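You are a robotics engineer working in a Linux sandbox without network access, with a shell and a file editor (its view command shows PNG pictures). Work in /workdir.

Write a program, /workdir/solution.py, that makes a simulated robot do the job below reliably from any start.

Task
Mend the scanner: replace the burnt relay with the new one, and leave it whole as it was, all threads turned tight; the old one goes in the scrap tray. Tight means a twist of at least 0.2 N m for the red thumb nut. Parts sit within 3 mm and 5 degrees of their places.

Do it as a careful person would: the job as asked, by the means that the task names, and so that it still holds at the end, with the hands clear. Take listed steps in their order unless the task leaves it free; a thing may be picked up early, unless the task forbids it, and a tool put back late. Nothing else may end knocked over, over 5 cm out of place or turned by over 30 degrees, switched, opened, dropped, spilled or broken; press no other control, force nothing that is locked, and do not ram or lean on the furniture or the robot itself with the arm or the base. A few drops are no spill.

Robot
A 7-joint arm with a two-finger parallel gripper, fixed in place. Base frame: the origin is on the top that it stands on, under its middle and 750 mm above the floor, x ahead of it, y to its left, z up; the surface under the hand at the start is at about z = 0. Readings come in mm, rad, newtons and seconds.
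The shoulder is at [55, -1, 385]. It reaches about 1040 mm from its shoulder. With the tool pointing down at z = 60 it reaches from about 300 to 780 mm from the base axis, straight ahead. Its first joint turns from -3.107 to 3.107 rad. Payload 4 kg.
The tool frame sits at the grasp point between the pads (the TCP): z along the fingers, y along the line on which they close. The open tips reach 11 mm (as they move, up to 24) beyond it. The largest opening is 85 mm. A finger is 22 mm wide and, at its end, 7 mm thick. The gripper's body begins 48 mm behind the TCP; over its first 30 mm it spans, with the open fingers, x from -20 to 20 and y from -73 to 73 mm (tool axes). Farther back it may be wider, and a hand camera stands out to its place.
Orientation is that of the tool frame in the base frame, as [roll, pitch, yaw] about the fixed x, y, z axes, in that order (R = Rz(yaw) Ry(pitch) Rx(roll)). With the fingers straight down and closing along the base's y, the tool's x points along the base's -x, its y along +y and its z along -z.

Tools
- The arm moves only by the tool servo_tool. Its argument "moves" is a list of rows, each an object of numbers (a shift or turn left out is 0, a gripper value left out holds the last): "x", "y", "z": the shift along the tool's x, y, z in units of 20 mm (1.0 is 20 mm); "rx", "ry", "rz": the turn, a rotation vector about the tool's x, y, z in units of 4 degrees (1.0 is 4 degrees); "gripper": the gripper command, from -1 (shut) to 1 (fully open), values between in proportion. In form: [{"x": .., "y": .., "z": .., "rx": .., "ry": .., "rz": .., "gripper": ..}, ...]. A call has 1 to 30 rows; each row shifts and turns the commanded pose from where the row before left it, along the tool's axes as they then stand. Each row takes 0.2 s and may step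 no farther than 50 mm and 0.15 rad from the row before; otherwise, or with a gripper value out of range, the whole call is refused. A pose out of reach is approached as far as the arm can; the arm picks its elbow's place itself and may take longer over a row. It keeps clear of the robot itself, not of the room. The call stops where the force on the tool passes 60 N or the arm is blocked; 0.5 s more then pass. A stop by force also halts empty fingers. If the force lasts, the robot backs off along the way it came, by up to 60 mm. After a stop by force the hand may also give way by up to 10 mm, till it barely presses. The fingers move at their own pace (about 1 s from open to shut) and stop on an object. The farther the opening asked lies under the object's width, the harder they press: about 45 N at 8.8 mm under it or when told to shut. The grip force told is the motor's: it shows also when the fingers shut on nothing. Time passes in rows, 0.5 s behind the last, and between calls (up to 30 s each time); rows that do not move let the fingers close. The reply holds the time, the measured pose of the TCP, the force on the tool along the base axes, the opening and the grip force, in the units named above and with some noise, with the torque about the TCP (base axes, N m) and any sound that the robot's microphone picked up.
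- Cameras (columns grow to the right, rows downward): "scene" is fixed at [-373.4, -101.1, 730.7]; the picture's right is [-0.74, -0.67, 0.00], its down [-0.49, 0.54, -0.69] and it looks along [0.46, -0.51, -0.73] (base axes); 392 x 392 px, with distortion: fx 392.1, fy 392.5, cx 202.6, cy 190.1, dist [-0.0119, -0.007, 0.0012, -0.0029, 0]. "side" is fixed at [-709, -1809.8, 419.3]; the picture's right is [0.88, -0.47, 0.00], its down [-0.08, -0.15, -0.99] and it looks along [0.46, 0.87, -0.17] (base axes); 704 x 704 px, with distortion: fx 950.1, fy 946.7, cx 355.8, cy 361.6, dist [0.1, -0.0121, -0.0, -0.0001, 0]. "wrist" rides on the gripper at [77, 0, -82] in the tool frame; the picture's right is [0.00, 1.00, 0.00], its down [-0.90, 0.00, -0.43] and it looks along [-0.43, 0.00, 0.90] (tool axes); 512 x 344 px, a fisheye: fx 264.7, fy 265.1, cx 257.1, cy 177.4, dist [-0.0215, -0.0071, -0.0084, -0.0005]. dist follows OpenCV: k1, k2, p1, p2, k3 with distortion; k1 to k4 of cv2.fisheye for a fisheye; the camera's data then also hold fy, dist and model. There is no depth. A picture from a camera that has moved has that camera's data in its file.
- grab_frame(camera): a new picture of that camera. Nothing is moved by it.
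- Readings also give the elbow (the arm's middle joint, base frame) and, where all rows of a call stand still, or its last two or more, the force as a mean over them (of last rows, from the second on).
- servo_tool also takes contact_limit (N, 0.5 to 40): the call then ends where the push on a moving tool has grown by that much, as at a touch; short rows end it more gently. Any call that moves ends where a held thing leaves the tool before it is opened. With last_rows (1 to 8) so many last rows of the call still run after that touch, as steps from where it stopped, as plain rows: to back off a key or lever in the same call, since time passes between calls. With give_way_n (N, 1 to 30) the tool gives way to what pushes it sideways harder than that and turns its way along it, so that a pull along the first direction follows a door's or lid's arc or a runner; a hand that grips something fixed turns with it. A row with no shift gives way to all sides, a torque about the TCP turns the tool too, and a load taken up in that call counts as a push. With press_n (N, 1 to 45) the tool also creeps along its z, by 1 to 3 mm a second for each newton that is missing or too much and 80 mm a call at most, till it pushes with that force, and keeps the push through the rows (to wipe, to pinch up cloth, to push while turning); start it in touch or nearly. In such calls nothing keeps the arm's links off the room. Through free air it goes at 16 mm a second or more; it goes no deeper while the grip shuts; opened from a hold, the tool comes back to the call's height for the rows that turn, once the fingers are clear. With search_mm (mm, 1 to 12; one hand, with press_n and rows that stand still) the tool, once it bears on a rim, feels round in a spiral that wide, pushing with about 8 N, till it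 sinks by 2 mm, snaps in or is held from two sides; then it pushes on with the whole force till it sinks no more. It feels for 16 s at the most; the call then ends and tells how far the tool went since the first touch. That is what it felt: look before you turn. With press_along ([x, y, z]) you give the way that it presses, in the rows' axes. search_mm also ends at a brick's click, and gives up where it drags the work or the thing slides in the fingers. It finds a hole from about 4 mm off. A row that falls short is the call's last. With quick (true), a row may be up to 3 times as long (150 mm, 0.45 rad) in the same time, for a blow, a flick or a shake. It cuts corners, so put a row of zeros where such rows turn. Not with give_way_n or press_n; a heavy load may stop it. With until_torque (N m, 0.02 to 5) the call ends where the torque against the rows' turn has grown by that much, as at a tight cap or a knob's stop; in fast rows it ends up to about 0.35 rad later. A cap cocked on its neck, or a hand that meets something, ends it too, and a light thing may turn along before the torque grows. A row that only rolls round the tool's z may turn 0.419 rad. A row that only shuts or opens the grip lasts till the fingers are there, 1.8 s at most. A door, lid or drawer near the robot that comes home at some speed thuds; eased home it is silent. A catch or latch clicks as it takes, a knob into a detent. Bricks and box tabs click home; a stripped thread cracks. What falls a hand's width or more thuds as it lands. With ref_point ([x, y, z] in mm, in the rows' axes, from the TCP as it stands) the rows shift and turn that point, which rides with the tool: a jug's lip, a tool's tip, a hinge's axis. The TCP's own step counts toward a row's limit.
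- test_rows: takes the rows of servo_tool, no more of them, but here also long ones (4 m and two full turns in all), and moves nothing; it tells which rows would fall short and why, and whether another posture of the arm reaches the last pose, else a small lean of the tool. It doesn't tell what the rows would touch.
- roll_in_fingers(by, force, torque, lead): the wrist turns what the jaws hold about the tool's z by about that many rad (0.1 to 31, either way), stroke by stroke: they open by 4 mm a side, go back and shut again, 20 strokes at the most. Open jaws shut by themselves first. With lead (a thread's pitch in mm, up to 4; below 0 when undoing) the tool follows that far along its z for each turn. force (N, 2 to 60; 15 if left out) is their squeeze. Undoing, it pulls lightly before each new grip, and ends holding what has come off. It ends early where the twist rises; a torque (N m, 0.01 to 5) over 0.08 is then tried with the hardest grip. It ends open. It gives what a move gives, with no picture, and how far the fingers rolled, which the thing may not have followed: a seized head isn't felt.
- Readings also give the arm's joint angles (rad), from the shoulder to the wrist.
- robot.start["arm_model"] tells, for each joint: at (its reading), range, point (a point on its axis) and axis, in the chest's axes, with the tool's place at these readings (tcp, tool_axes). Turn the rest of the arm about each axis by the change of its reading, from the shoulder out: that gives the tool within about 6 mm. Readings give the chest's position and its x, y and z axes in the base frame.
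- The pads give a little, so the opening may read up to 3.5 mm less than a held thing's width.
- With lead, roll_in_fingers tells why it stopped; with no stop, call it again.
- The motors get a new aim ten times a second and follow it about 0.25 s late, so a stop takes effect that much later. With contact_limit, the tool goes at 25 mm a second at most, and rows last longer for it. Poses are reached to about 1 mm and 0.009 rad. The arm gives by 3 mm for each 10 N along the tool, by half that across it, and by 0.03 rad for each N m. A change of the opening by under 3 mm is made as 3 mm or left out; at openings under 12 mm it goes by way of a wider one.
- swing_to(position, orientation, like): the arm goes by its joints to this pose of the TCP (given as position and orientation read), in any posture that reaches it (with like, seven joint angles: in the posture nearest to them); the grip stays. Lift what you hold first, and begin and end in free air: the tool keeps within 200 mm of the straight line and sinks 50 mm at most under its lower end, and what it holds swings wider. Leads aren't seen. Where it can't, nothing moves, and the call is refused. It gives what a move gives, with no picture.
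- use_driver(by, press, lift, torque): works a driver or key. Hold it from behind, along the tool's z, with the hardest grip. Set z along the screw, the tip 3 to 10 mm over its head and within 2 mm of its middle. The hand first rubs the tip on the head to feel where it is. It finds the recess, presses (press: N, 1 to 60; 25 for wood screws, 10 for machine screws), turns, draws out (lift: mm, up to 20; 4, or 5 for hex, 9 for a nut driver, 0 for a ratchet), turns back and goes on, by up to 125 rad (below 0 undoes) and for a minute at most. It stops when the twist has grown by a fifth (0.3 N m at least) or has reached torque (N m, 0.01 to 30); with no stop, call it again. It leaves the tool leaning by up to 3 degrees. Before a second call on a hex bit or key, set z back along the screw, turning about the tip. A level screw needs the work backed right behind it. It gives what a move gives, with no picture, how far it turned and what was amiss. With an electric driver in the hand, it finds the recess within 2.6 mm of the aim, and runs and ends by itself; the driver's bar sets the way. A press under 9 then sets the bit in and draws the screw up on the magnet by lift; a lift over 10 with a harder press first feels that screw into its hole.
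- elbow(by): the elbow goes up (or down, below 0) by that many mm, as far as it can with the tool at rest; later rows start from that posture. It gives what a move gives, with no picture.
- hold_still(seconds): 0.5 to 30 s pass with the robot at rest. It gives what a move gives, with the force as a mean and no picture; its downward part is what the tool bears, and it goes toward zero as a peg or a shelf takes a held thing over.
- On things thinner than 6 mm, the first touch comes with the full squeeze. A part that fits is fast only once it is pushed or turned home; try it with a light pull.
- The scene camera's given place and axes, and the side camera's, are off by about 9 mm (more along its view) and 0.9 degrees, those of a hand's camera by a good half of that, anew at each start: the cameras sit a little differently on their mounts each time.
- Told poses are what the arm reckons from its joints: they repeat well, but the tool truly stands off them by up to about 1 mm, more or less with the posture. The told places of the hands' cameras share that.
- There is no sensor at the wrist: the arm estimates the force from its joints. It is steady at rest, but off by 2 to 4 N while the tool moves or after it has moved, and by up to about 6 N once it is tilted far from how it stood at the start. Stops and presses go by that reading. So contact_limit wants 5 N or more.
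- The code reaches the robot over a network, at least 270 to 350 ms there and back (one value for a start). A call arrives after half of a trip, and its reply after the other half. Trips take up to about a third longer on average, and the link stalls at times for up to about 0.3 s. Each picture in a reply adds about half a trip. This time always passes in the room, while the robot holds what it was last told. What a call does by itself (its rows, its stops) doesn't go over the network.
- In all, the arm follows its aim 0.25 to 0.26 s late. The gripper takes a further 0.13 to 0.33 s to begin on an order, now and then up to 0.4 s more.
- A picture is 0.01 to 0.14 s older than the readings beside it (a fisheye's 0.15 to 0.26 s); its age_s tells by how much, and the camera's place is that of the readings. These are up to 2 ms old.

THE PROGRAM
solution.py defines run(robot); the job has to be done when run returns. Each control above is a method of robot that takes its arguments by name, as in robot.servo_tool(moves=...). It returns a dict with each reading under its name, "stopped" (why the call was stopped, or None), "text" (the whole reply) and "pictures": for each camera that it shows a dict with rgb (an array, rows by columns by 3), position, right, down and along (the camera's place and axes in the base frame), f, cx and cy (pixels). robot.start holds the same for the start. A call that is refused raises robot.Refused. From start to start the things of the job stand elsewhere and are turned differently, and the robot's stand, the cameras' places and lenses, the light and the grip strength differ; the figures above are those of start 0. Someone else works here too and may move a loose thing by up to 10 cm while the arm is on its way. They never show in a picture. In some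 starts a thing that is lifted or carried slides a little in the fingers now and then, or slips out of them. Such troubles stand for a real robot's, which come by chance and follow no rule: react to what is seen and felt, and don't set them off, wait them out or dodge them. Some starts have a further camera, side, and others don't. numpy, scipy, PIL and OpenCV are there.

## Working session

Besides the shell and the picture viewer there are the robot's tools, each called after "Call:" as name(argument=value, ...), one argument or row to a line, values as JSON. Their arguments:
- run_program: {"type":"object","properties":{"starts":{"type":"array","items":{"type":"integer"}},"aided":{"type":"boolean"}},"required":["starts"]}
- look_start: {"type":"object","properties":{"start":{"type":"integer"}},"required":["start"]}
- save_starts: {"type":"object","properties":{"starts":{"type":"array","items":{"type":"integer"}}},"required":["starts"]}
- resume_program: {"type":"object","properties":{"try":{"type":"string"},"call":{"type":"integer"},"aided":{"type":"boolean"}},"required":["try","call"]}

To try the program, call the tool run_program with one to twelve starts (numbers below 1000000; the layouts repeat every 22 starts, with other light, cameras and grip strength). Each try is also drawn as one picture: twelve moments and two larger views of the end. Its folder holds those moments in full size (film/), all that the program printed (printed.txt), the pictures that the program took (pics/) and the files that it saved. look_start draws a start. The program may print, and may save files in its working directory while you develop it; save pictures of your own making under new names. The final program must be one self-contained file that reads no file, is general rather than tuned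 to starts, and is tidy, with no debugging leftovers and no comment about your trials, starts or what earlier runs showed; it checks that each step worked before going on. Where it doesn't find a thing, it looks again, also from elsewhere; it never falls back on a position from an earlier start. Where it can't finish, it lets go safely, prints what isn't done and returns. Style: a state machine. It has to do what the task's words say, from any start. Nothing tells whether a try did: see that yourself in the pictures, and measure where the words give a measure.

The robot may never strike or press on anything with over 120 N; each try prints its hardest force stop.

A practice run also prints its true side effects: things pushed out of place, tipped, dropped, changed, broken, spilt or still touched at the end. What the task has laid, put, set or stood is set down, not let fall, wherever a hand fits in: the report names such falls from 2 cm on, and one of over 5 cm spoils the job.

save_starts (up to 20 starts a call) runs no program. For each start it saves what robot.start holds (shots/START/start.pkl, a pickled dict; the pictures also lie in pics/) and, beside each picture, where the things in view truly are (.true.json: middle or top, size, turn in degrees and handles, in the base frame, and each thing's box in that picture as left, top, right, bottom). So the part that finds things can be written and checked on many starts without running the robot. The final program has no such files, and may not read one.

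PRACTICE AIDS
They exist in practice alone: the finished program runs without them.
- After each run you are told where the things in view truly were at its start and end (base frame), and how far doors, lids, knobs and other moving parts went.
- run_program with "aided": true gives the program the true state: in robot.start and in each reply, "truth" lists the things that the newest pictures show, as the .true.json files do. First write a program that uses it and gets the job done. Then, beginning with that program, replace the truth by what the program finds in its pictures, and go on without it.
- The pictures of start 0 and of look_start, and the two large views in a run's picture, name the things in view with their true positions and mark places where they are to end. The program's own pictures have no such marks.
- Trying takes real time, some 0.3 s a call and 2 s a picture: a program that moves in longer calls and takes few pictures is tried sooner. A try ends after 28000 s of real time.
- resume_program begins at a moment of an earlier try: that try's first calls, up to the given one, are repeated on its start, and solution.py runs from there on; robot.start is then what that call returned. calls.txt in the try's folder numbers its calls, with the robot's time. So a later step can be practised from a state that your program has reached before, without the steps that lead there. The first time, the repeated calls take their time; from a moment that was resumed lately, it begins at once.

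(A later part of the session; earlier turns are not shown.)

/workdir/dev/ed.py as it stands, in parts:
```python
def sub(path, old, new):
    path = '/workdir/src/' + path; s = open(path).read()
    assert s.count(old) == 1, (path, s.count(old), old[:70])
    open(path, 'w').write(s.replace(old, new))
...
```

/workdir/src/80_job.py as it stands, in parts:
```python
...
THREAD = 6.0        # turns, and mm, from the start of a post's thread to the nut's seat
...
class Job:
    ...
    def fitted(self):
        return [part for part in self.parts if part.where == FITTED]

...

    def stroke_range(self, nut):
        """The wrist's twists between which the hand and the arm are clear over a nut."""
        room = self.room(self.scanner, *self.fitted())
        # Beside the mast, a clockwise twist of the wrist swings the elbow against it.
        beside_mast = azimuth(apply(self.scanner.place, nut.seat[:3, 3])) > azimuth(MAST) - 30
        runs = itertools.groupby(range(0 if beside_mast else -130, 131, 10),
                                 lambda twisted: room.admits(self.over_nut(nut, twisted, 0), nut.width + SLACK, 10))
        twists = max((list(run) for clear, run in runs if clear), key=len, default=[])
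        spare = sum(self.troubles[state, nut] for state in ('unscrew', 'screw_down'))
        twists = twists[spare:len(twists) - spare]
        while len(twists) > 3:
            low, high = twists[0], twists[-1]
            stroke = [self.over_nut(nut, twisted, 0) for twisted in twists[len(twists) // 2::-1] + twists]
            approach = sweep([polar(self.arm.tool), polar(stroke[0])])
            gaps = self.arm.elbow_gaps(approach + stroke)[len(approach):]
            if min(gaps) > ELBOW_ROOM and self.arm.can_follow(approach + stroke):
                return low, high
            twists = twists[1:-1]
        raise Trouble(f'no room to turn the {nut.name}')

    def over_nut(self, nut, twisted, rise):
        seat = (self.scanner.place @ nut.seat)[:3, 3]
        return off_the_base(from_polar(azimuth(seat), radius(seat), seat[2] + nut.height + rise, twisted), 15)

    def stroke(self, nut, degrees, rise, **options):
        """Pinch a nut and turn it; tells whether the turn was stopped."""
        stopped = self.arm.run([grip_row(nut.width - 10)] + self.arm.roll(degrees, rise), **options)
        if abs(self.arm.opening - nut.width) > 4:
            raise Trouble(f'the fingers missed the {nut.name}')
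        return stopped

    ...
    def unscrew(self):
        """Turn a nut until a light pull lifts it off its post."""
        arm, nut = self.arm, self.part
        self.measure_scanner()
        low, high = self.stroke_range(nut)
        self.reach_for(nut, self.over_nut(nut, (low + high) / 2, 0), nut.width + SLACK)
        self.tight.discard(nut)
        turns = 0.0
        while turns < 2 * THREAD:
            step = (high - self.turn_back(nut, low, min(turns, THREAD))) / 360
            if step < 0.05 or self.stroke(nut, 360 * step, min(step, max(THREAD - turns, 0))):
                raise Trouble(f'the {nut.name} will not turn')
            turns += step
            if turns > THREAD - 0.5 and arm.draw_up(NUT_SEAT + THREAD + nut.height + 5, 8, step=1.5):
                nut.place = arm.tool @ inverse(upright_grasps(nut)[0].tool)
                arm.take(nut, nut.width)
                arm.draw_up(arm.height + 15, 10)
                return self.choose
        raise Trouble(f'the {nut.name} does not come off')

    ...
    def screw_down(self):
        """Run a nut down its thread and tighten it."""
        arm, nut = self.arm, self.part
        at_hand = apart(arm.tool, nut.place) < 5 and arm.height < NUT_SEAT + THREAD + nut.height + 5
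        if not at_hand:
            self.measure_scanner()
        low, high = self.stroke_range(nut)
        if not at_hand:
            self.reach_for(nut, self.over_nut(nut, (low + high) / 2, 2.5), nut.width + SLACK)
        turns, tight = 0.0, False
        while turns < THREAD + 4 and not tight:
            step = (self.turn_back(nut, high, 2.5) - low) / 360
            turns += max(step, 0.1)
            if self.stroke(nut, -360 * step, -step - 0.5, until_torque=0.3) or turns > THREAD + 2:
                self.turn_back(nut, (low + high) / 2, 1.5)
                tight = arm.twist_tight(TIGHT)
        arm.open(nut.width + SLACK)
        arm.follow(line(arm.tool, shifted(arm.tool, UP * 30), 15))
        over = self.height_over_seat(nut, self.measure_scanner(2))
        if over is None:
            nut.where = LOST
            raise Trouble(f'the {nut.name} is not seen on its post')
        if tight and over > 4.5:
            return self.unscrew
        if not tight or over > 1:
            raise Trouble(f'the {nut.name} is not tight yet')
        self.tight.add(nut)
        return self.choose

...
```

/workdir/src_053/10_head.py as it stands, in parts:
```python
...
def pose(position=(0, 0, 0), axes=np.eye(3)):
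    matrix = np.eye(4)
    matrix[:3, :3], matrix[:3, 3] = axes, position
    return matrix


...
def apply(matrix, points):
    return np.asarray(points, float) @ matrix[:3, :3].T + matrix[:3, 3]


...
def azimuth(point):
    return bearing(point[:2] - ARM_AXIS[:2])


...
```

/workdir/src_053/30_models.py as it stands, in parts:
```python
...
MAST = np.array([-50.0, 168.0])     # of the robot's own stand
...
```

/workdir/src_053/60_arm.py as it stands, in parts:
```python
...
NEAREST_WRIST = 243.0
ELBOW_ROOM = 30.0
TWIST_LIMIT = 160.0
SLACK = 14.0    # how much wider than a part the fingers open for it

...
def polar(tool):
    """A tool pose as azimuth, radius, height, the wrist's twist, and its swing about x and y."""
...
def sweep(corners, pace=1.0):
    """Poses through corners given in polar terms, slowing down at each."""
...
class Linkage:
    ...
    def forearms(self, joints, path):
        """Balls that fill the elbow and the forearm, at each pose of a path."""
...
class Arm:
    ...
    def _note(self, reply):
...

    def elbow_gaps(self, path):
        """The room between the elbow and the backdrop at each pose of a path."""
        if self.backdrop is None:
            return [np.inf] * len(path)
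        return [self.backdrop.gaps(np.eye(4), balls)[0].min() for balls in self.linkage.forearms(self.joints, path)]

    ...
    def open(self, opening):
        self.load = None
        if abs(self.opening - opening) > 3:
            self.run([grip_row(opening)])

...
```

```bash
cd /workdir; for r in 054_start485 054_start221; do echo $r; grep -n "leant\|near the robot\|^!!" runs/$r/log.txt | cut -c1-260; done; python /tmp/mastgap.py 054_start221 | awk '{print}' | cut -c1-110 | head -70
```

```text
054_start485
054_start221
188:  472 turn_back<unscrew [ -6.7 273.1 120.5] tw17 ln0.2 F[0.0, 0.5, 0.3] Tz-0.02 op40.0 g0.0 q3=-0.10 q6=0.19 eg255 stopped in row 3: the arm was blocked (arm near the robot's body); the commanded pose is now the measured one
191:  479 turn_back<unscrew [ -6.6 273.4 121.2] tw13 ln0.3 F[0.7, 0.5, -1.0] Tz-0.01 op40.0 g0.1 q3=-0.11 q6=0.20 eg257 stopped in row 5: the arm was blocked (arm near the robot's body); the commanded pose is now the measured one
199:  495 steer<turn_back<unscrew [ -6.8 272.6 121.3] tw0 ln0.1 F[0.8, 2.2, -0.1] Tz0.03 op40.3 g0.0 q3=-0.09 q6=0.19 eg254 stopped in row 1: the arm was blocked (arm near the robot's body); the commanded pose is now the measured one
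200:!! unscrew: the arm was stopped: stopped in row 1: the arm was blocked (arm near the robot's body); the commanded pose is now the measured one
472 turn_back<unsc tw   17 q3 -0.10 c0.0000 [ 98.  99. 102.] [ 29. 226. 739.] pred 97 min 97 BLOCK
474 steer<turn_bac tw   47 q3 -0.19 c0.0000 [113. 109. 108.] [ 44. 230. 737.] pred 113 min 98 
476 stroke<unscrew tw   90 q3 -0.35 c0.0000 [141. 129. 121.] [ 72. 237. 733.] pred 141 min 113 
479 turn_back<unsc tw   13 q3 -0.11 c0.0000 [ 99. 100. 103.] [ 31. 225. 739.] pred 96 min 96 BLOCK
481 steer<turn_bac tw   44 q3 -0.20 c0.0000 [114. 110. 109.] [ 46. 229. 738.] pred 115 min 99 
483 stroke<unscrew tw   90 q3 -0.38 c0.0000 [146. 133. 123.] [ 78. 238. 731.] pred 145 min 114 
486 turn_back<unsc tw   -0 q3 -0.08 c0.0000 [ 95.  97. 101.] [ 26. 224. 740.] pred 93 min 93 
489 stroke<unscrew tw   90 q3 -0.40 c0.0000 [150. 136. 125.] [ 82. 239. 731.] pred 149 min 95 
492 turn_back<unsc tw   -1 q3 -0.08 c0.0000 [ 94.  96. 100.] [ 26. 224. 740.] pred 94 min 94 
495 steer<turn_bac tw    0 q3 -0.09 c0.0000 [ 96.  97. 101.] [ 28. 224. 740.]  BLOCK
516 turn_back<unsc tw   10 q3 -0.12 c0.0000 [101. 101. 104.] [ 33. 226. 739.] pred 103 min 103 
518 stroke<unscrew tw   80 q3 -0.38 c0.0000 [146. 133. 123.] [ 78. 238. 731.] pred 144 min 101 
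521 turn_back<unsc tw   10 q3 -0.14 c0.0000 [104. 103. 105.] [ 36. 227. 739.] pred 103 min 103 
523 stroke<unscrew tw   80 q3 -0.39 c0.0000 [148. 134. 124.] [ 80. 238. 731.] pred 150 min 104 
525 turn_back<unsc tw    9 q3 -0.14 c0.0000 [104. 103. 105.] [ 36. 226. 739.] pred 103 min 103 
530 stroke<unscrew tw   80 q3 -0.37 c0.0000 [144. 132. 122.] [ 76. 238. 732.] pred 149 min 104 
532 turn_back<unsc tw   10 q3 -0.14 c0.0000 [104. 102. 104.] [ 36. 226. 739.] pred 101 min 101 
535 stroke<unscrew tw   80 q3 -0.38 c0.0000 [146. 133. 123.] [ 78. 238. 732.] pred 149 min 104 
537 turn_back<unsc tw   10 q3 -0.13 c0.0000 [102. 101. 103.] [ 34. 225. 740.] pred 102 min 102 
540 stroke<unscrew tw   80 q3 -0.39 c0.0000 [148. 134. 124.] [ 80. 238. 732.] pred 147 min 102 
543 turn_back<unsc tw    9 q3 -0.14 c0.0000 [103. 102. 103.] [ 35. 225. 740.] pred 102 min 102 
548 stroke<unscrew tw   80 q3 -0.37 c0.0000 [144. 131. 122.] [ 76. 236. 733.] pred 150 min 104 
550 turn_back<unsc tw   10 q3 -0.15 c0.0000 [105. 103. 104.] [ 37. 226. 740.] pred 100 min 100 
553 stroke<unscrew tw   80 q3 -0.41 c0.0000 [151. 137. 125.] [ 84. 238. 731.] pred 152 min 105 
555 turn_back<unsc tw   10 q3 -0.15 c0.0000 [105. 103. 104.] [ 38. 225. 740.] pred 105 min 105 
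558 stroke<unscrew tw   80 q3 -0.42 c0.0000 [153. 138. 126.] [ 86. 238. 731.] pred 152 min 105 
560 turn_back<unsc tw   10 q3 -0.15 c0.0000 [105. 104. 105.] [ 38. 226. 739.] pred 106 min 106 
564 stroke<unscrew tw   80 q3 -0.41 c0.0000 [151. 136. 125.] [ 83. 238. 732.] pred 149 min 103 
566 turn_back<unsc tw    9 q3 -0.15 c0.0000 [104. 103. 104.] [ 38. 224. 741.] pred 104 min 104 
570 stroke<unscrew tw   80 q3 -0.42 c0.0000 [153. 138. 126.] [ 86. 239. 731.] pred 155 min 107 
573 turn_back<unsc tw   10 q3 -0.17 c0.0000 [108. 105. 106.] [ 41. 226. 739.] pred 106 min 106 
575 stroke<unscrew tw   80 q3 -0.43 c0.0000 [154. 139. 127.] [ 87. 238. 731.] pred 158 min 108 
578 turn_back<unsc tw   10 q3 -0.16 c0.0000 [107. 105. 105.] [ 40. 225. 740.] pred 107 min 107 
581 stroke<unscrew tw   80 q3 -0.46 c0.0000 [159. 142. 129.] [ 92. 240. 729.] pred 159 min 109 
584 turn_back<unsc tw    9 q3 -0.19 c0.0000 [111. 107. 107.] [ 44. 226. 740.] pred 109 min 109 
588 stroke<unscrew tw   81 q3 -0.45 c0.0000 [157. 141. 128.] [ 91. 238. 730.] pred 158 min 108 
590 turn_back<unsc tw    9 q3 -0.18 c0.0000 [109. 106. 106.] [ 43. 225. 740.] pred 107 min 107 
594 stroke<unscrew tw   81 q3 -0.46 c0.0000 [160. 143. 129.] [ 93. 240. 729.] pred 161 min 110 
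596 turn_back<unsc tw    9 q3 -0.18 c0.0000 [110. 107. 107.] [ 43. 226. 739.] pred 109 min 109 
600 stroke<unscrew tw   81 q3 -0.46 c0.0000 [159. 142. 129.] [ 93. 239. 730.] pred 163 min 111 
602 turn_back<unsc tw    9 q3 -0.19 c0.0000 [111. 107. 107.] [ 45. 225. 740.] pred 109 min 109 
606 stroke<unscrew tw   81 q3 -0.48 c0.0000 [163. 145. 130.] [ 96. 239. 729.] pred 162 min 111 
608 turn_back<unsc tw   10 q3 -0.20 c0.0000 [112. 108. 107.] [ 47. 225. 740.] pred 111 min 111 
610 stroke<unscrew tw   80 q3 -0.48 c0.0000 [162. 145. 130.] [ 96. 240. 729.] pred 164 min 112 
613 turn_back<unsc tw    9 q3 -0.20 c0.0000 [113. 109. 108.] [ 47. 226. 740.] pred 112 min 112 
618 stroke<unscrew tw   80 q3 -0.49 c0.0000 [164. 146. 131.] [ 98. 240. 729.] pred 167 min 114 
621 turn_back<unsc tw   10 q3 -0.22 c0.0000 [115. 110. 108.] [ 49. 226. 740.] pred 112 min 112 
623 stroke<unscrew tw   80 q3 -0.52 c0.0000 [170. 150. 133.] [104. 241. 727.] pred 169 min 115 
626 turn_back<unsc tw   10 q3 -0.20 c0.0000 [111. 107. 106.] [ 46. 224. 741.] pred 116 min 116 
628 stroke<unscrew tw   80 q3 -0.48 c0.0000 [162. 144. 130.] [ 96. 238. 730.] pred 164 min 111 
631 turn_back<unsc tw   10 q3 -0.21 c0.0000 [112. 108. 107.] [ 47. 224. 741.] pred 110 min 110 
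635 stroke<unscrew tw   81 q3 -0.52 c0.0000 [170. 150. 133.] [104. 241. 727.] pred 165 min 112 
637 turn_back<unsc tw    9 q3 -0.18 c0.0000 [109. 106. 106.] [ 43. 224. 741.] pred 116 min 116 
642 stroke<unscrew tw   81 q3 -0.46 c0.0000 [159. 142. 128.] [ 92. 238. 731.] pred 160 min 109 
644 turn_back<unsc tw    9 q3 -0.19 c0.0000 [110. 106. 106.] [ 45. 223. 741.] pred 108 min 108 
649 stroke<unscrew tw   80 q3 -0.47 c0.0000 [160. 143. 129.] [ 94. 238. 731.] pred 159 min 108 
652 turn_back<unsc tw    9 q3 -0.19 c0.0000 [110. 107. 106.] [ 45. 224. 741.] pred 109 min 109 
656 stroke<unscrew tw   81 q3 -0.48 c0.0000 [162. 144. 130.] [ 96. 238. 730.] pred 165 min 112 
658 turn_back<unsc tw    9 q3 -0.21 c0.0000 [113. 108. 107.] [ 48. 223. 741.] pred 110 min 110 
662 stroke<unscrew tw   81 q3 -0.49 c0.0000 [164. 146. 131.] [ 98. 238. 730.] pred 164 min 112 
664 turn_back<unsc tw    9 q3 -0.21 c0.0000 [113. 109. 108.] [ 49. 224. 741.] pred 111 min 111 
669 stroke<unscrew tw   80 q3 -0.48 c0.0000 [162. 144. 129.] [ 96. 238. 730.] pred 166 min 114 
672 turn_back<unsc tw   10 q3 -0.18 c0.0000 [108. 105. 105.] [ 43. 223. 742.] pred 111 min 111 
674 stroke<unscrew tw   80 q3 -0.47 c0.0000 [159. 142. 128.] [ 94. 237. 731.] pred 158 min 108 
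677 turn_back<unsc tw    9 q3 -0.19 c0.0000 [109. 106. 106.] [ 45. 223. 742.] pred 109 min 109 
680 stroke<unscrew tw   81 q3 -0.47 c0.0000 [160. 142. 128.] [ 94. 237. 731.] pred 162 min 110 
683 turn_back<unsc tw    9 q3 -0.19 c0.0000 [110. 106. 106.] [ 46. 222. 742.] pred 109 min 109 
688 stroke<unscrew tw   80 q3 -0.49 c0.0000 [163. 145. 130.] [ 98. 237. 731.] pred 163 min 112 
825 look_from<look tw   50 q3 -0.46 c0.0000 [236. 259. 293.] [117. 335. 634.] pred 236 min 179 
832 set_down<scrap tw    0 q3  0.04 c0.0000 [187. 233. 281.] [ 23. 340. 631.] pred 186 min 186 
```

```bash
cd /workdir; sed -n 176,210p runs/054_start221/log.txt | cut -c1-200; python /tmp/mastgap.py 054_start485 | awk '{print $1,$2,$3,$4,$6,$8,$9}' | sed -n '1,8p;60,100p'; grep -n "^==" runs/054_start221/log.txt | head -8; cat dev/x.sh; cat dev/x_go.py 2>/dev/null | head -40
```

```text
  455 look_from<scanner_views<measure_scanner [ 70.2 315.6 169.9] tw-60 ln0.1 F[1.7, 1.8, -0.2] Tz0.05 op40.0 g0.0 q3=-0.12 q6=0.44 eg316 
    pic 28 look_from<scanner_views<measure_scanner op40.0
    fit shape measure_scanner<unscrew q0.90 d[-0.4   0.22  0.    0.    0.   -0.12] at [  70.67  315.53    0.      0.      0.   -151.45]
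    can_follow stroke_range<unscrew True
  461 reach_for<unscrew [ -5.9 272.9 171.5] tw45 ln0.2 F[1.1, 1.5, -0.3] Tz0.05 op40.0 g0.0 q3=-0.70 q6=0.50 eg321 
  463 raise_elbow<reach_for<unscrew [ -6.  273.2 171.3] tw45 ln0.2 F[0.5, 0.4, -0.2] Tz0.13 op40.0 g0.1 q3=-0.31 q6=0.40 eg282 out of reach, approached as far as the arm can: row 1
    pic 29 make_sure_of<reach_for<unscrew op40.0
    fit shape make_sure_of<reach_for<unscrew q0.81 d[ 0.15 -0.15  0.    0.    0.    0.07] at [  70.47  315.59    0.      0.      0.   -151.37]
  467 feel<lower<reach_for [ -7.5 273.8 125. ] tw45 ln0.2 F[1.6, 1.0, 1.2] Tz0.08 op40.0 g0.1 q3=-0.21 q6=0.22 eg268 
  468 steer<reach_for<unscrew [ -5.4 273.1 120.9] tw45 ln0.2 F[0.4, -0.4, 1.5] Tz0.04 op40.0 g0.0 q3=-0.19 q6=0.20 eg267 
  469 steer<reach_for<unscrew [ -7.3 274.4 121.1] tw45 ln0.2 F[0.0, 0.3, -0.5] Tz-0.05 op40.0 g0.1 q3=-0.19 q6=0.21 eg263 
  470 steer<reach_for<unscrew [ -6.8 273.1 120.9] tw45 ln0.2 F[0.0, 1.0, -1.6] Tz-0.05 op40.0 g0.2 q3=-0.18 q6=0.21 eg263 
  472 turn_back<unscrew [ -6.7 273.1 120.5] tw17 ln0.2 F[0.0, 0.5, 0.3] Tz-0.02 op40.0 g0.0 q3=-0.10 q6=0.19 eg255 stopped in row 3: the arm was blocked (arm near the robot's body); the commanded pose
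  474 steer<turn_back<unscrew [ -6.8 273.4 120.7] tw47 ln0.2 F[1.5, 0.4, 0.1] Tz-0.1 op40.0 g0.1 q3=-0.19 q6=0.21 eg264 
  476 stroke<unscrew [ -6.7 274.2 121. ] tw90 ln0.2 F[-0.7, 2.3, -0.1] Tz-0.09 op26.4 g36.9 q3=-0.35 q6=0.27 eg283 
  479 turn_back<unscrew [ -6.6 273.4 121.2] tw13 ln0.3 F[0.7, 0.5, -1.0] Tz-0.01 op40.0 g0.1 q3=-0.11 q6=0.20 eg257 stopped in row 5: the arm was blocked (arm near the robot's body); the commanded pos
  481 steer<turn_back<unscrew [ -6.8 273.8 121.3] tw44 ln0.1 F[-0.8, 0.4, 0.3] Tz-0.04 op40.0 g0.0 q3=-0.20 q6=0.22 eg266 
  483 stroke<unscrew [ -6.7 274.1 121.2] tw90 ln0.2 F[-0.9, 2.5, 0.0] Tz-0.03 op26.4 g37.2 q3=-0.38 q6=0.28 eg286 
  486 turn_back<unscrew [ -6.4 273.2 121.4] tw-0 ln0.2 F[0.3, 1.5, 0.1] Tz0.1 op40.0 g0.0 q3=-0.08 q6=0.18 eg254 
  489 stroke<unscrew [ -6.3 274.4 121.8] tw90 ln0.2 F[2.6, 2.9, 0.0] Tz-0.22 op26.4 g37.7 q3=-0.40 q6=0.29 eg290 
  492 turn_back<unscrew [ -7.1 273.6 121.6] tw-1 ln0.1 F[1.1, 0.6, -0.2] Tz0.07 op40.3 g0.1 q3=-0.08 q6=0.19 eg253 
  493 steer<turn_back<unscrew [ -6.2 274.1 121.4] tw0 ln0.1 F[0.1, 1.8, 0.6] Tz0.07 op40.3 g0.1 q3=-0.09 q6=0.19 eg255 
  494 steer<turn_back<unscrew [ -6.8 272.5 121.3] tw0 ln0.1 F[0.8, 2.2, -0.1] Tz0.05 op40.3 g0.1 q3=-0.09 q6=0.19 eg254 
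  495 steer<turn_back<unscrew [ -6.8 272.6 121.3] tw0 ln0.1 F[0.8, 2.2, -0.1] Tz0.03 op40.3 g0.0 q3=-0.09 q6=0.19 eg254 stopped in row 1: the arm was blocked (arm near the robot's body); the commanded
!! unscrew: the arm was stopped: stopped in row 1: the arm was blocked (arm near the robot's body); the commanded pose is now the measured one
  498 feel<draw_up<back_off [ -6.6 272.4 150.4] tw0 ln0.0 F[1.0, 0.0, -2.0] Tz-0.16 op40.3 g0.1 q3=-0.31 q6=0.33 eg280 
== unscrew second thumb nut
  502 look_from<scanner_views<measure_scanner [ 70.9 316.  170.1] tw-60 ln0.2 F[-0.6, 1.1, -0.2] Tz0.01 op40.3 g0.0 q3=-0.03 q6=0.44 eg305 
    pic 30 look_from<scanner_views<measure_scanner op40.3
    fit shape measure_scanner<unscrew q0.90 d[ 0.39 -0.01  0.    0.    0.    0.08] at [  70.33  315.35    0.      0.      0.   -151.37]
    can_follow stroke_range<unscrew True
  508 reach_for<unscrew [ -6.6 272.5 170.8] tw45 ln0.1 F[0.9, 0.8, -0.1] Tz-0.02 op40.3 g0.1 q3=-0.60 q6=0.47 eg309 
  510 raise_elbow<reach_for<unscrew [ -6.8 273.  170.8] tw45 ln0.1 F[-0.1, 1.6, 0.2] Tz-0.03 op40.3 g0.1 q3=-0.48 q6=0.43 eg297 out of reach, approached as far as the arm can: row 1
    pic 31 make_sure_of<reach_for<unscrew op40.3
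    fit shape make_sure_of<reach_for<unscrew q0.81 d[-0.32 -0.33  0.    0.    0.    0.04] at [  70.45  315.79    0.      0.      0.   -151.33]
334 turn_back<unsc tw -0 -0.11 [ 98.
337 stroke<unscrew tw 90 -0.45 [158. 141.
339 turn_back<unsc tw -1 -0.12 [100. 100.
343 stroke<unscrew tw 90 -0.46 [159. 142.
345 turn_back<unsc tw -0 -0.13 [101. 101.
348 stroke<unscrew tw 90 -0.48 [163. 145.
350 turn_back<unsc tw -1 -0.13 [101. 101.
355 stroke<unscrew tw 90 -0.46 [159. 142.
1049 stroke<screw_d tw -0 -0.14 [103. 102.
1052 turn_back<scre tw 91 -0.51 [168. 149.
1057 stroke<screw_d tw -0 -0.15 [104. 103.
1059 turn_back<scre tw 90 -0.50 [166. 147.
1062 stroke<screw_d tw -0 -0.12 [100. 100.
1064 turn_back<scre tw 90 -0.48 [162. 144.
1067 stroke<screw_d tw -0 -0.13 [102. 101.
1070 turn_back<scre tw 91 -0.47 [161. 143.
1073 stroke<screw_d tw -1 -0.14 [103. 102.
1076 turn_back<scre tw 91 -0.50 [167. 148.
1081 stroke<screw_d tw -1 -0.14 [103. 102.
1084 turn_back<scre tw 91 -0.49 [165. 146.
1087 stroke<screw_d tw 0 -0.14 [103. 102.
1090 turn_back<scre tw 90 -0.46 [160. 143.
1094 stroke<screw_d tw -1 -0.13 [101. 100.
1097 turn_back<scre tw 91 -0.51 [169. 149.
1101 stroke<screw_d tw -1 -0.13 [101. 101.
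1104 turn_back<scre tw 90 -0.48 [163. 145.
1108 stroke<screw_d tw -0 -0.13 [101. 101.
1110 turn_back<scre tw 90 -0.48 [162. 144.
1113 stroke<screw_d tw 0 -0.14 [103. 102.
1116 turn_back<scre tw 91 -0.48 [164. 146.
1120 stroke<screw_d tw -1 -0.14 [102. 102.
1123 turn_back<scre tw 90 -0.49 [164. 145.
1126 stroke<screw_d tw -0 -0.14 [103. 102.
1128 turn_back<scre tw 91 -0.50 [166. 147.
1132 stroke<screw_d tw -1 -0.15 [105. 104.
1134 turn_back<scre tw 91 -0.49 [165. 146.
1139 stroke<screw_d tw -0 -0.14 [102. 101.
1142 turn_back<scre tw 91 -0.52 [171. 151.
1145 stroke<screw_d tw 0 -0.13 [101. 101.
1148 turn_back<scre tw 90 -0.47 [161. 144.
1150 stroke<screw_d tw 0 -0.14 [103. 102.
1153 turn_back<scre tw 90 -0.46 [160. 143.
1158 stroke<screw_d tw -1 -0.13 [101. 101.
1161 turn_back<scre tw 91 -0.48 [162. 144.
1165 stroke<screw_d tw -0 -0.13 [101. 101.
1168 turn_back<scre tw 90 -0.47 [161. 144.
1170 stroke<screw_d tw -0 -0.13 [102. 101.
1173 turn_back<scre tw 91 -0.48 [163. 145.
1177 stroke<screw_d tw 0 -0.14 [103. 102.
2:== come_round_mast None
9:== find_scanner None
40:== set_right new relay
63:== lay_down new relay
72:== set_right new relay
100:== lay_down new relay
109:== set_right new relay
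122:== unscrew first thumb nut
#!/bin/sh
# x.sh file 'python lines'
cd /workdir; cat src/*.py dev/trace.py dev/resume.py dev/$1 > solution.py; echo "$2" >> solution.py; python -m py_compile solution.py

def run(robot):
    job = revive(robot, RUN, INDEX)
    for part in job.parts:
        if part.name in ASKEW: part.askew = True
        if part.name in GONE: part.where = LOST
    state = job.choose
    while state:
        if STOP and state.__name__ == STOP: break
        try:
            state = state()
        except (Trouble, ValueError, robot.Refused) as trouble:
            state = job.after_trouble(state, trouble)
```

```bash
cd /workdir; python - <<'EOF'
exec(open('dev/ed.py').read())
sub('80_job.py', '''    def stroke_range(self, nut):
        """The wrist's twists between which the hand and the arm are clear over a nut."""
        room = self.room(self.scanner, *self.fitted())
        # Beside the mast, a clockwise twist of the wrist swings the elbow against it.
        beside_mast = azimuth(apply(self.scanner.place, nut.seat[:3, 3])) > azimuth(MAST) - 30
        runs = itertools.groupby(range(0 if beside_mast else -130, 131, 10),
''', '''    def beside_mast(self, nut):
        """Whether turning a nut clockwise could swing the elbow against the stand's mast."""
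        return azimuth(apply(self.scanner.place, nut.seat[:3, 3])) > azimuth(MAST) - 30

    def spare_the_mast(self, nut, low):
        """Swing the elbow out until it will be clear of the mast at the clockwise end of a stroke."""
        for _ in range(4):
            if self.beside_mast(nut) and self.arm.mast_gap(self.over_nut(nut, low, 0)) < MAST_ROOM:
                self.arm.open(nut.width + SLACK)
                self.arm.lower_elbow()

    def stroke_range(self, nut):
        """The wrist's twists between which the hand and the arm are clear over a nut."""
        room = self.room(self.scanner, *self.fitted())
        runs = itertools.groupby(range(0 if self.beside_mast(nut) else -130, 131, 10),
''')
sub('80_job.py', '''        while turns < 2 * THREAD:
''', '''        while turns < 2 * THREAD:
            self.spare_the_mast(nut, low)
''')
sub('80_job.py', '''        while turns < THREAD + 4 and not tight:
''', '''        while turns < THREAD + 4 and not tight:
            self.spare_the_mast(nut, low)
''')
sub('60_arm.py', '''ELBOW_ROOM = 30.0
''', '''ELBOW_ROOM = 30.0
MAST_ROOM = 125.0   # from the middle of the elbow to that of the mast
''')
sub('60_arm.py', '''    def elbow_gaps(self, path):
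''', '''    def lower_elbow(self):
        self._note(self.robot.elbow(by=-8))

    def mast_gap(self, target):
        """How far the elbow would be from the mast at a pose."""
        *_, (elbow, _) = self.linkage.forearms(self.joints, sweep([polar(self.tool), polar(target)]))
        return np.linalg.norm(elbow[:2] - MAST)

    def elbow_gaps(self, path):
''')
EOF
cat dev/resume.py | head -60; sed -n 170,177p runs/054_start221/log.txt | cut -c1-160; grep -n "^==" runs/054_start221/log.txt | head -12; awk '$2>440 && $2<462' runs/054_start221/calls.txt
```

```text
# ================= development: revive a Job from an earlier try
import glob as _glob, json as _json
from PIL import Image as _Image
def _load_view(path, opening, mount):
    p = _json.load(open(path[:-4] + '.json')); p['rgb'] = np.array(_Image.open(path).convert('RGB'))
    d = _pickle.load(open('/workdir/shots/0/start.pkl', 'rb')); w = d['pictures']['wrist']
    tic = inverse(pose(w['position'], np.array([w[k] for k in ('right', 'down', 'along')]).T)) @ pose(d['position'], Rotation.from_euler('xyz', d['orientation']).as_matrix())
    return View(p, View(p).told @ tic, opening, mount)
def _restore(job, record):
    known = list(record[3]); job.arm.mount = record[2]
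    for thing in [job.stand, job.wall, job.scanner, job.leaflet, job.tray, job.holder] + job.parts:
        if known and (known[0][0] == thing.name or (known[0][0] == 'burnt relay' and thing in job.relays)):
            name, thing.place, where = known.pop(0)
            if where: thing.where = where
            if name == 'burnt relay': job.burnt = thing
        elif thing in job.parts and thing.place is not None: thing.where = LOST
def revive(robot, run, index):
    job = Job(robot); records = _pickle.load(open(f'/workdir/runs/{run}/states.pkl', 'rb'))
    first = next(k for k, r in enumerate(records) if any(t[0] == 'leaflet' for t in r[3])); _restore(job, records[first])
    views = [_load_view(p, 85, job.arm.mount) for p in sorted(_glob.glob(f'/workdir/runs/{run}/pics/*wrist.png'))[1:7]]
    job.bench = Bench(views, job.leaflet.place, front_edge(views[:2], job.leaflet.place, job.things(job.stand, job.wall)), job.things())
    for record in records[first:index + 1]: _restore(job, record)
    job.arm.backdrop = Room([job.leaflet, job.wall])
    if job.burnt:
        job.burnt.name, job.new.seat = 'burnt relay', job.burnt.seat
        for relay in job.relays: relay.shape = BURNT_RELAY if relay is job.burnt else GOOD_RELAY
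    for part in job.parts:
        part.askew = part.where == LOST
        if part.where == HELD: part.in_hand = inverse(job.arm.tool) @ part.place; job.arm.load, job.arm.pinch, job.part = part, job.arm.opening, part
    job.tight = {nut for nut in job.nuts if nut.where == FITTED}
    return job
def _snapshot(job, tag, views):
    _pickle.dump(dict(mount=job.arm.mount, pics=[v.number for v in views], opening=job.arm.opening, part=job.part.name, last=job.part.place,
                      things=[(t.name, t.place, getattr(t, 'where', None)) for t in job.things(job.part)]), open(f'case_{tag}.pkl', 'wb'))
    fit NUT measure_in_hand<set_down<leave_on_bench q0.92 d[-0.48 -0.08  0.    0.02  0.03  0.  ] at [200.34 259.45  44.6   -0.3    0.32  60.33]
    in hand first thumb nut ok=True q0.92 d[-0.48  0.08  0.  ] [ 0.02 -0.03 -0.  ] now [-0.43 -0.01 26.2 ] at [200.34 259.45  44.6   -0.3    0.32  60.33]
  449 feel<lower<set_down [200.  260.   26.8] tw-2 ln0.1 F[0.0, 0.8, 0.8] Tz0.11 op25.1 g39.4 q3=0.06 q6=-0.11 eg321 stopped in row 11: TOUCH row's line, as far
  451 open<let_go<leave_on_bench [199.5 260.9  26.9] tw-2 ln0.1 F[0.9, 1.4, -0.5] Tz0.1 op40.0 g0.0 q3=0.06 q6=-0.11 eg321 
  452 leave_on_bench<park [199.6 260.4  72.2] tw-2 ln0.0 F[1.2, 1.0, -1.5] Tz-0.09 op40.0 g0.0 q3=-0.03 q6=0.04 eg336 
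== unscrew second thumb nut
  455 look_from<scanner_views<measure_scanner [ 70.2 315.6 169.9] tw-60 ln0.1 F[1.7, 1.8, -0.2] Tz0.05 op40.0 g0.0 q3=-0.12 q6=0.44 eg316 
    pic 28 look_from<scanner_views<measure_scanner op40.0
2:== come_round_mast None
9:== find_scanner None
40:== set_right new relay
63:== lay_down new relay
72:== set_right new relay
100:== lay_down new relay
109:== set_right new relay
122:== unscrew first thumb nut
167:== park first thumb nut
175:== unscrew second thumb nut
202:== unscrew second thumb nut
298:== park second thumb nut
130 445.3 s servo_tool
131 445.7 s grab_frame
132 449.1 s servo_tool
133 450.8 s servo_tool
134 452.2 s servo_tool
135 455.4 s servo_tool
136 455.8 s grab_frame
137 456.6 s test_rows
138 461.3 s servo_tool
```

```bash
cd /workdir; dev/x.sh x_go.py "RUN='054_start221'; INDEX=9; ASKEW=(); GONE=(); STOP=''"
```

```text
(no output)
```

Call:
resume_program(
  try="054_start221",
  call=134,
)

```text
start 221: the program ran to its end; ended at 1534 s after 506 calls; force stops 0; side effects: none; picture: runs/055_start221/film.png
truly, at the start (base frame, mm): relay scanner middle [70.0, 316.0, 54.0], turned 29.0 degrees; orange hold-down bar middle [70.0, 316.0, 63.0], turned 29.0 degrees; driver board middle [70.0, 316.0, 81.0], turned 29.0 degrees; shield plate middle [70.0, 316.0, 101.0], turned 29.0 degrees; blue relay middle [22.0, 290.0, 39.0], turned 29.0 degrees; blue relay middle [54.0, 307.0, 39.0], turned 29.0 degrees; new relay middle [228.0, 758.0, 8.0], turned -151.0 degrees; blue relay middle [117.0, 342.0, 39.0], turned 29.0 degrees; red thumb nut middle [-8.0, 274.0, 103.0], turned 29.0 degrees; red thumb nut middle [147.0, 358.0, 103.0], turned 29.0 degrees; burnt relay middle [85.0, 325.0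, 39.0], turned 29.0 degrees; scrap tray top [2.0, 546.0, 4.0], turned -75.0 degrees; scanner leaflet middle [-181.0, 563.0, 133.0], turned 90.0 degrees; scrap tray middle [2.0, 546.0, 15.0], turned -75.0 degrees
truly, at the end (base frame, mm): relay scanner middle [71.0, 315.0, 54.0], turned 29.0 degrees; orange hold-down bar middle [70.0, 315.0, 63.0], turned 29.0 degrees; driver board middle [70.0, 315.0, 81.0], turned 29.0 degrees; shield plate middle [71.0, 315.0, 101.0], turned 29.0 degrees; blue relay middle [23.0, 289.0, 39.0], turned 29.0 degrees; blue relay middle [55.0, 306.0, 39.0], turned 29.0 degrees; new relay middle [86.0, 324.0, 39.0], turned 28.0 degrees; blue relay middle [118.0, 341.0, 39.0], turned 29.0 degrees; red thumb nut middle [-6.0, 272.0, 103.0], turned -69.0 degrees; red thumb nut middle [148.0, 358.0, 103.0], turned 61.0 degrees; burnt relay middle [2.0, 547.0, 20.0], turned 96.0 degrees; scrap tray top [2.0, 546.0, 4.0], turned -75.0 degrees; scrap tray middle [2.0, 546.0, 15.0], turned -75.0 degrees; relay holder middle [150.0, 564.0, 8.0], turned 72.0 degrees; scanner leaflet middle [-181.0, 563.0, 133.0], turned 90.0 degrees
Done: the new relay is in, the scanner is closed and the burnt relay is in the scrap tray.
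```

```bash
cd /workdir; r=055_start221; grep -n "leant\|near the robot\|^!!" runs/$r/log.txt | cut -c1-260; grep -n -B1 -A2 "lower_elbow" runs/$r/log.txt | cut -c1-190 | head -60; grep -c lower_elbow runs/$r/log.txt; python /tmp/mastgap.py $r | sed 's/.*c0.0[0-9]* \[ *\([0-9]*\)\..*/\1/' | tr '\n' ' '
```

```text
367:  1030 look_from<scanner_views<measure_scanner [  6.8 428.5 170.4] tw-68 ln0.1 F[2.1, 1.1, -1.8] Tz0.07 op12.1 g40.9 q3=0.15 q6=0.66 eg239 the forearm leant on something, up to 14 N
13-  471 steer<reach_for<unscrew [ -6.4 273.4 120.9] tw45 ln0.1 F[-0.2, 1.7, 0.8] Tz0.12 op40.0 g0.1 q3=-0.19 q6=0.20 eg265 
14:  473 lower_elbow<spare_the_mast<unscrew [ -6.4 273.3 120.8] tw45 ln0.1 F[0.3, 0.8, 0.2] Tz0.08 op40.0 g0.1 q3=-0.28 q6=0.24 eg276 
15:  475 lower_elbow<spare_the_mast<unscrew [ -6.5 273.6 120.9] tw45 ln0.1 F[0.1, 0.6, -0.4] Tz0.04 op40.0 g0.1 q3=-0.39 q6=0.28 eg289 
16:  476 lower_elbow<spare_the_mast<unscrew [ -6.4 273.5 120.7] tw45 ln0.1 F[-0.1, 0.4, 1.0] Tz0.01 op40.0 g0.0 q3=-0.47 q6=0.33 eg299 
17-  478 turn_back<unscrew [ -6.5 274.1 120.9] tw-0 ln0.2 F[-0.7, -0.8, -1.2] Tz0.06 op40.0 g0.1 q3=-0.26 q6=0.23 eg272 
18-  479 steer<turn_back<unscrew [ -6.8 272.4 121.4] tw0 ln0.2 F[0.0, 1.8, -1.1] Tz0.05 op40.0 g0.1 q3=-0.26 q6=0.23 eg271 
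--
65-  591 open<spare_the_mast<unscrew [ -6.7 273.2 125.3] tw90 ln0.1 F[0.2, 0.3, -0.5] Tz0.06 op39.7 g0.0 q3=-0.66 q6=0.44 eg319 
66:  592 lower_elbow<spare_the_mast<unscrew [ -6.8 273.1 125.2] tw90 ln0.1 F[1.6, 1.5, 0.2] Tz0.04 op39.7 g0.0 q3=-0.71 q6=0.47 eg316 
67-  594 turn_back<unscrew [ -7.3 273.3 126.1] tw-1 ln0.1 F[0.3, 0.4, -1.1] Tz0.03 op39.7 g0.1 q3=-0.18 q6=0.22 eg265 
68-  597 stroke<unscrew [ -7.5 272.4 126.1] tw90 ln0.1 F[-2.5, -0.2, 0.0] Tz-0.01 op26.0 g37.9 q3=-0.67 q6=0.45 eg319 
69-  599 open<spare_the_mast<unscrew [ -6.8 273.5 125.8] tw90 ln0.3 F[-0.1, 1.2, -1.1] Tz0.07 op40.0 g0.0 q3=-0.66 q6=0.43 eg320 
70:  600 lower_elbow<spare_the_mast<unscrew [ -6.5 272.6 126.1] tw90 ln0.3 F[0.8, 1.5, -0.9] Tz0.1 op40.0 g0.0 q3=-0.71 q6=0.47 eg317 
71-  602 turn_back<unscrew [ -6.7 273.3 126.6] tw-0 ln0.4 F[0.7, 0.9, -0.6] Tz-0.08 op40.0 g0.1 q3=-0.19 q6=0.21 eg267 
72-  605 stroke<unscrew [ -7.3 272.3 126.7] tw90 ln0.3 F[-2.3, 0.8, 0.6] Tz-0.05 op26.0 g37.0 q3=-0.68 q6=0.45 eg320 
73-  607 open<spare_the_mast<unscrew [ -6.9 273.1 126.4] tw90 ln0.2 F[1.7, 2.2, 0.1] Tz-0.03 op40.0 g0.1 q3=-0.66 q6=0.44 eg320 
74:  608 lower_elbow<spare_the_mast<unscrew [ -6.9 273.1 126.4] tw90 ln0.1 F[0.6, 2.0, -0.2] Tz-0.04 op40.0 g0.0 q3=-0.70 q6=0.47 eg317 
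75-  610 turn_back<unscrew [ -7.  273.2 126.7] tw-0 ln0.1 F[0.5, 1.8, 0.6] Tz0.06 op40.0 g0.1 q3=-0.19 q6=0.23 eg264 
76-  613 stroke<unscrew [ -7.1 272.3 127.3] tw90 ln0.1 F[-2.8, -1.0, 0.0] Tz0.0 op26.0 g36.4 q3=-0.70 q6=0.46 eg318 
--
81-  623 open<spare_the_mast<unscrew [ -7.3 273.4 126.5] tw90 ln0.1 F[-0.6, 0.8, -2.0] Tz0.1 op39.7 g0.1 q3=-0.63 q6=0.42 eg317 
82:  624 lower_elbow<spare_the_mast<unscrew [ -7.1 273.5 126.6] tw90 ln0.1 F[0.1, 1.0, -0.6] Tz0.11 op39.7 g0.1 q3=-0.67 q6=0.45 eg319 
83:  626 lower_elbow<spare_the_mast<unscrew [ -7.  273.4 126.4] tw90 ln0.1 F[0.6, 0.5, 1.1] Tz0.1 op39.7 g0.1 q3=-0.72 q6=0.48 eg316 
84-  628 turn_back<unscrew [ -7.  273.4 126.4] tw-0 ln0.1 F[0.0, -0.7, -1.1] Tz0.12 op39.7 g0.1 q3=-0.19 q6=0.22 eg266 
85-  631 stroke<unscrew [ -8.  272.4 126.6] tw90 ln0.1 F[-2.4, -1.3, -0.8] Tz-0.05 op26.0 g37.0 q3=-0.71 q6=0.47 eg318 
--
91-  642 open<spare_the_mast<unscrew [ -6.4 272.9 126.9] tw91 ln0.2 F[0.1, 1.2, 0.3] Tz-0.04 op39.7 g0.1 q3=-0.62 q6=0.41 eg317 
92:  644 lower_elbow<spare_the_mast<unscrew [ -6.5 272.8 126.7] tw90 ln0.2 F[-0.3, 1.3, -0.2] Tz0.0 op39.7 g0.1 q3=-0.65 q6=0.43 eg321 
93:  645 lower_elbow<spare_the_mast<unscrew [ -6.4 272.8 126.7] tw90 ln0.2 F[-0.2, 1.5, -0.2] Tz0.03 op39.7 g0.0 q3=-0.72 q6=0.47 eg317 
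94-  647 turn_back<unscrew [ -6.2 273.2 127.6] tw-0 ln0.1 F[1.0, 0.3, -1.2] Tz0.01 op39.7 g0.0 q3=-0.20 q6=0.23 eg267 
95-  648 steer<turn_back<unscrew [ -6.6 273.1 126.2] tw0 ln0.1 F[1.5, 2.1, 0.6] Tz0.09 op39.7 g0.2 q3=-0.19 q6=0.22 eg266 
--
515-    can_follow stroke_range<screw_down True
516:  1288 lower_elbow<spare_the_mast<screw_down [ -6.2 272.5 126.7] tw-15 ln0.6 F[-0.2, 0.0, 0.4] Tz-0.16 op42.5 g0.1 q3=-0.33 q6=0.27 eg278 
517-  1291 turn_back<screw_down [ -6.2 272.2 126.2] tw90 ln0.5 F[-0.4, 0.7, 1.2] Tz0.03 op39.1 g0.1 q3=-1.09 q6=0.81 eg279 
518-  1292 steer<turn_back<screw_down [ -5.9 272.7 123.4] tw90 ln0.2 F[-0.1, 0.8, 0.4] Tz0.07 op39.1 g0.0 q3=-1.09 q6=0.81 eg280 
--
524-  1306 open<spare_the_mast<screw_down [ -5.9 272.9 122.4] tw0 ln0.4 F[-0.5, 0.3, 0.3] Tz0.05 op40.9 g0.0 q3=-0.25 q6=0.22 eg275 
525:  1307 lower_elbow<spare_the_mast<screw_down [ -6.  272.9 122.3] tw0 ln0.4 F[-0.8, 0.9, -0.7] Tz0.11 op40.9 g0.1 q3=-0.34 q6=0.25 eg285 
526-  1309 turn_back<screw_down [ -5.8 273.5 122.9] tw90 ln0.1 F[-0.4, 0.3, -1.0] Tz0.03 op40.9 g0.0 q3=-1.07 q6=0.78 eg279 
527-  1310 steer<turn_back<screw_down [ -5.3 271.9 123.9] tw90 ln0.1 F[-0.5, 1.8, -0.8] Tz0.02 op40.9 g0.1 q3=-1.07 q6=0.78 eg278 
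--
534-  1328 open<spare_the_mast<screw_down [ -5.7 272.2 123. ] tw-0 ln0.2 F[-0.1, -0.2, -0.4] Tz-0.05 op40.9 g0.0 q3=-0.25 q6=0.22 eg274 
535:  1329 lower_elbow<spare_the_mast<screw_down [ -5.7 272.3 122.8] tw-0 ln0.1 F[-0.5, 0.7, -0.6] Tz-0.04 op40.9 g0.1 q3=-0.35 q6=0.26 eg285 
536-  1332 turn_back<screw_down [ -5.9 272.9 122.4] tw90 ln0.4 F[-0.7, 0.6, -0.6] Tz0.16 op40.9 g0.1 q3=-1.05 q6=0.75 eg277 
537-  1333 steer<turn_back<screw_down [ -5.6 271.7 124.3] tw90 ln0.1 F[0.5, 0.3, -1.4] Tz0.11 op40.9 g0.1 q3=-1.05 q6=0.76 eg280 
--
541-  1343 open<spare_the_mast<screw_down [ -5.5 271.8 122.5] tw0 ln0.2 F[0.4, -0.2, -0.4] Tz0.09 op40.3 g0.1 q3=-0.23 q6=0.22 eg270 
542:  1344 lower_elbow<spare_the_mast<screw_down [ -5.5 272.  122.4] tw0 ln0.2 F[-1.3, 0.1, 0.1] Tz0.06 op40.3 g0.1 q3=-0.35 q6=0.27 eg283 
543-  1347 turn_back<screw_down [ -5.4 271.7 122.5] tw90 ln0.1 F[0.1, -0.2, -0.4] Tz0.07 op40.3 g0.1 q3=-1.01 q6=0.72 eg283 
544-  1350 stroke<screw_down [ -6.1 272.7 122.4] tw-0 ln0.2 F[-0.9, 2.2, 2.7] Tz-0.04 op24.8 g33.1 q3=-0.26 q6=0.23 eg274 
545-  1351 open<spare_the_mast<screw_down [ -5.4 271.9 121.1] tw0 ln0.2 F[-0.5, 0.9, 0.0] Tz-0.02 op40.9 g0.1 q3=-0.27 q6=0.24 eg274 
546:  1353 lower_elbow<spare_the_mast<screw_down [ -5.3 272.2 121.1] tw0 ln0.2 F[0.1, -0.2, -0.5] Tz-0.03 op40.9 g0.1 q3=-0.35 q6=0.27 eg284 
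547-  1355 turn_back<screw_down [ -5.3 271.8 120.8] tw90 ln0.1 F[0.0, 0.2, -0.5] Tz0.06 op40.3 g0.1 q3=-1.10 q6=0.82 eg283 
548-  1356 steer<turn_back<screw_down [ -5.5 272.3 124.2] tw90 ln0.1 F[0.6, 0.2, -0.7] Tz-0.07 op40.9 g0.0 q3=-1.11 q6=0.82 eg283 
--
553-  1369 open<spare_the_mast<screw_down [ -5.8 272.4 123.4] tw-1 ln0.2 F[-1.2, -0.7, 0.6] Tz-0.09 op40.3 g0.0 q3=-0.27 q6=0.23 eg276 
554:  1371 lower_elbow<spare_the_mast<screw_down [ -5.8 272.5 123.3] tw-0 ln0.2 F[-0.5, -0.8, -0.9] Tz-0.11 op40.3 g0.0 q3=-0.36 q6=0.27 eg287 
555-  1373 turn_back<screw_down [ -5.4 272.3 122.3] tw90 ln0.2 F[0.7, -0.3, -0.6] Tz0.03 op40.3 g0.1 q3=-1.09 q6=0.80 eg282 
556-  1374 steer<turn_back<screw_down [ -5.5 272.4 123.5] tw90 ln0.4 F[-1.8, 0.3, -0.3] Tz-0.02 op40.3 g0.1 q3=-1.09 q6=0.81 eg281 
22
125 246 119 231 115 233 119 233 117 233 115 232 115 236 118 235 118 242 115 224 109 213 111 215 112 214 114 215 114 216 116 223 112 207 110 196 108 198 110 200 109 204 108 189 110 206 109 187 111 204 236 188 92 296 130 265 122 295 134 272 125 266 122 290 130 260 119 280 124 304 132 269 125 300 127 261 125 284 127 268 122 295 134 283 128 255 120 292 129 263 117 300 128 260 119 297 132 280 129 262 119 300 234 
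```

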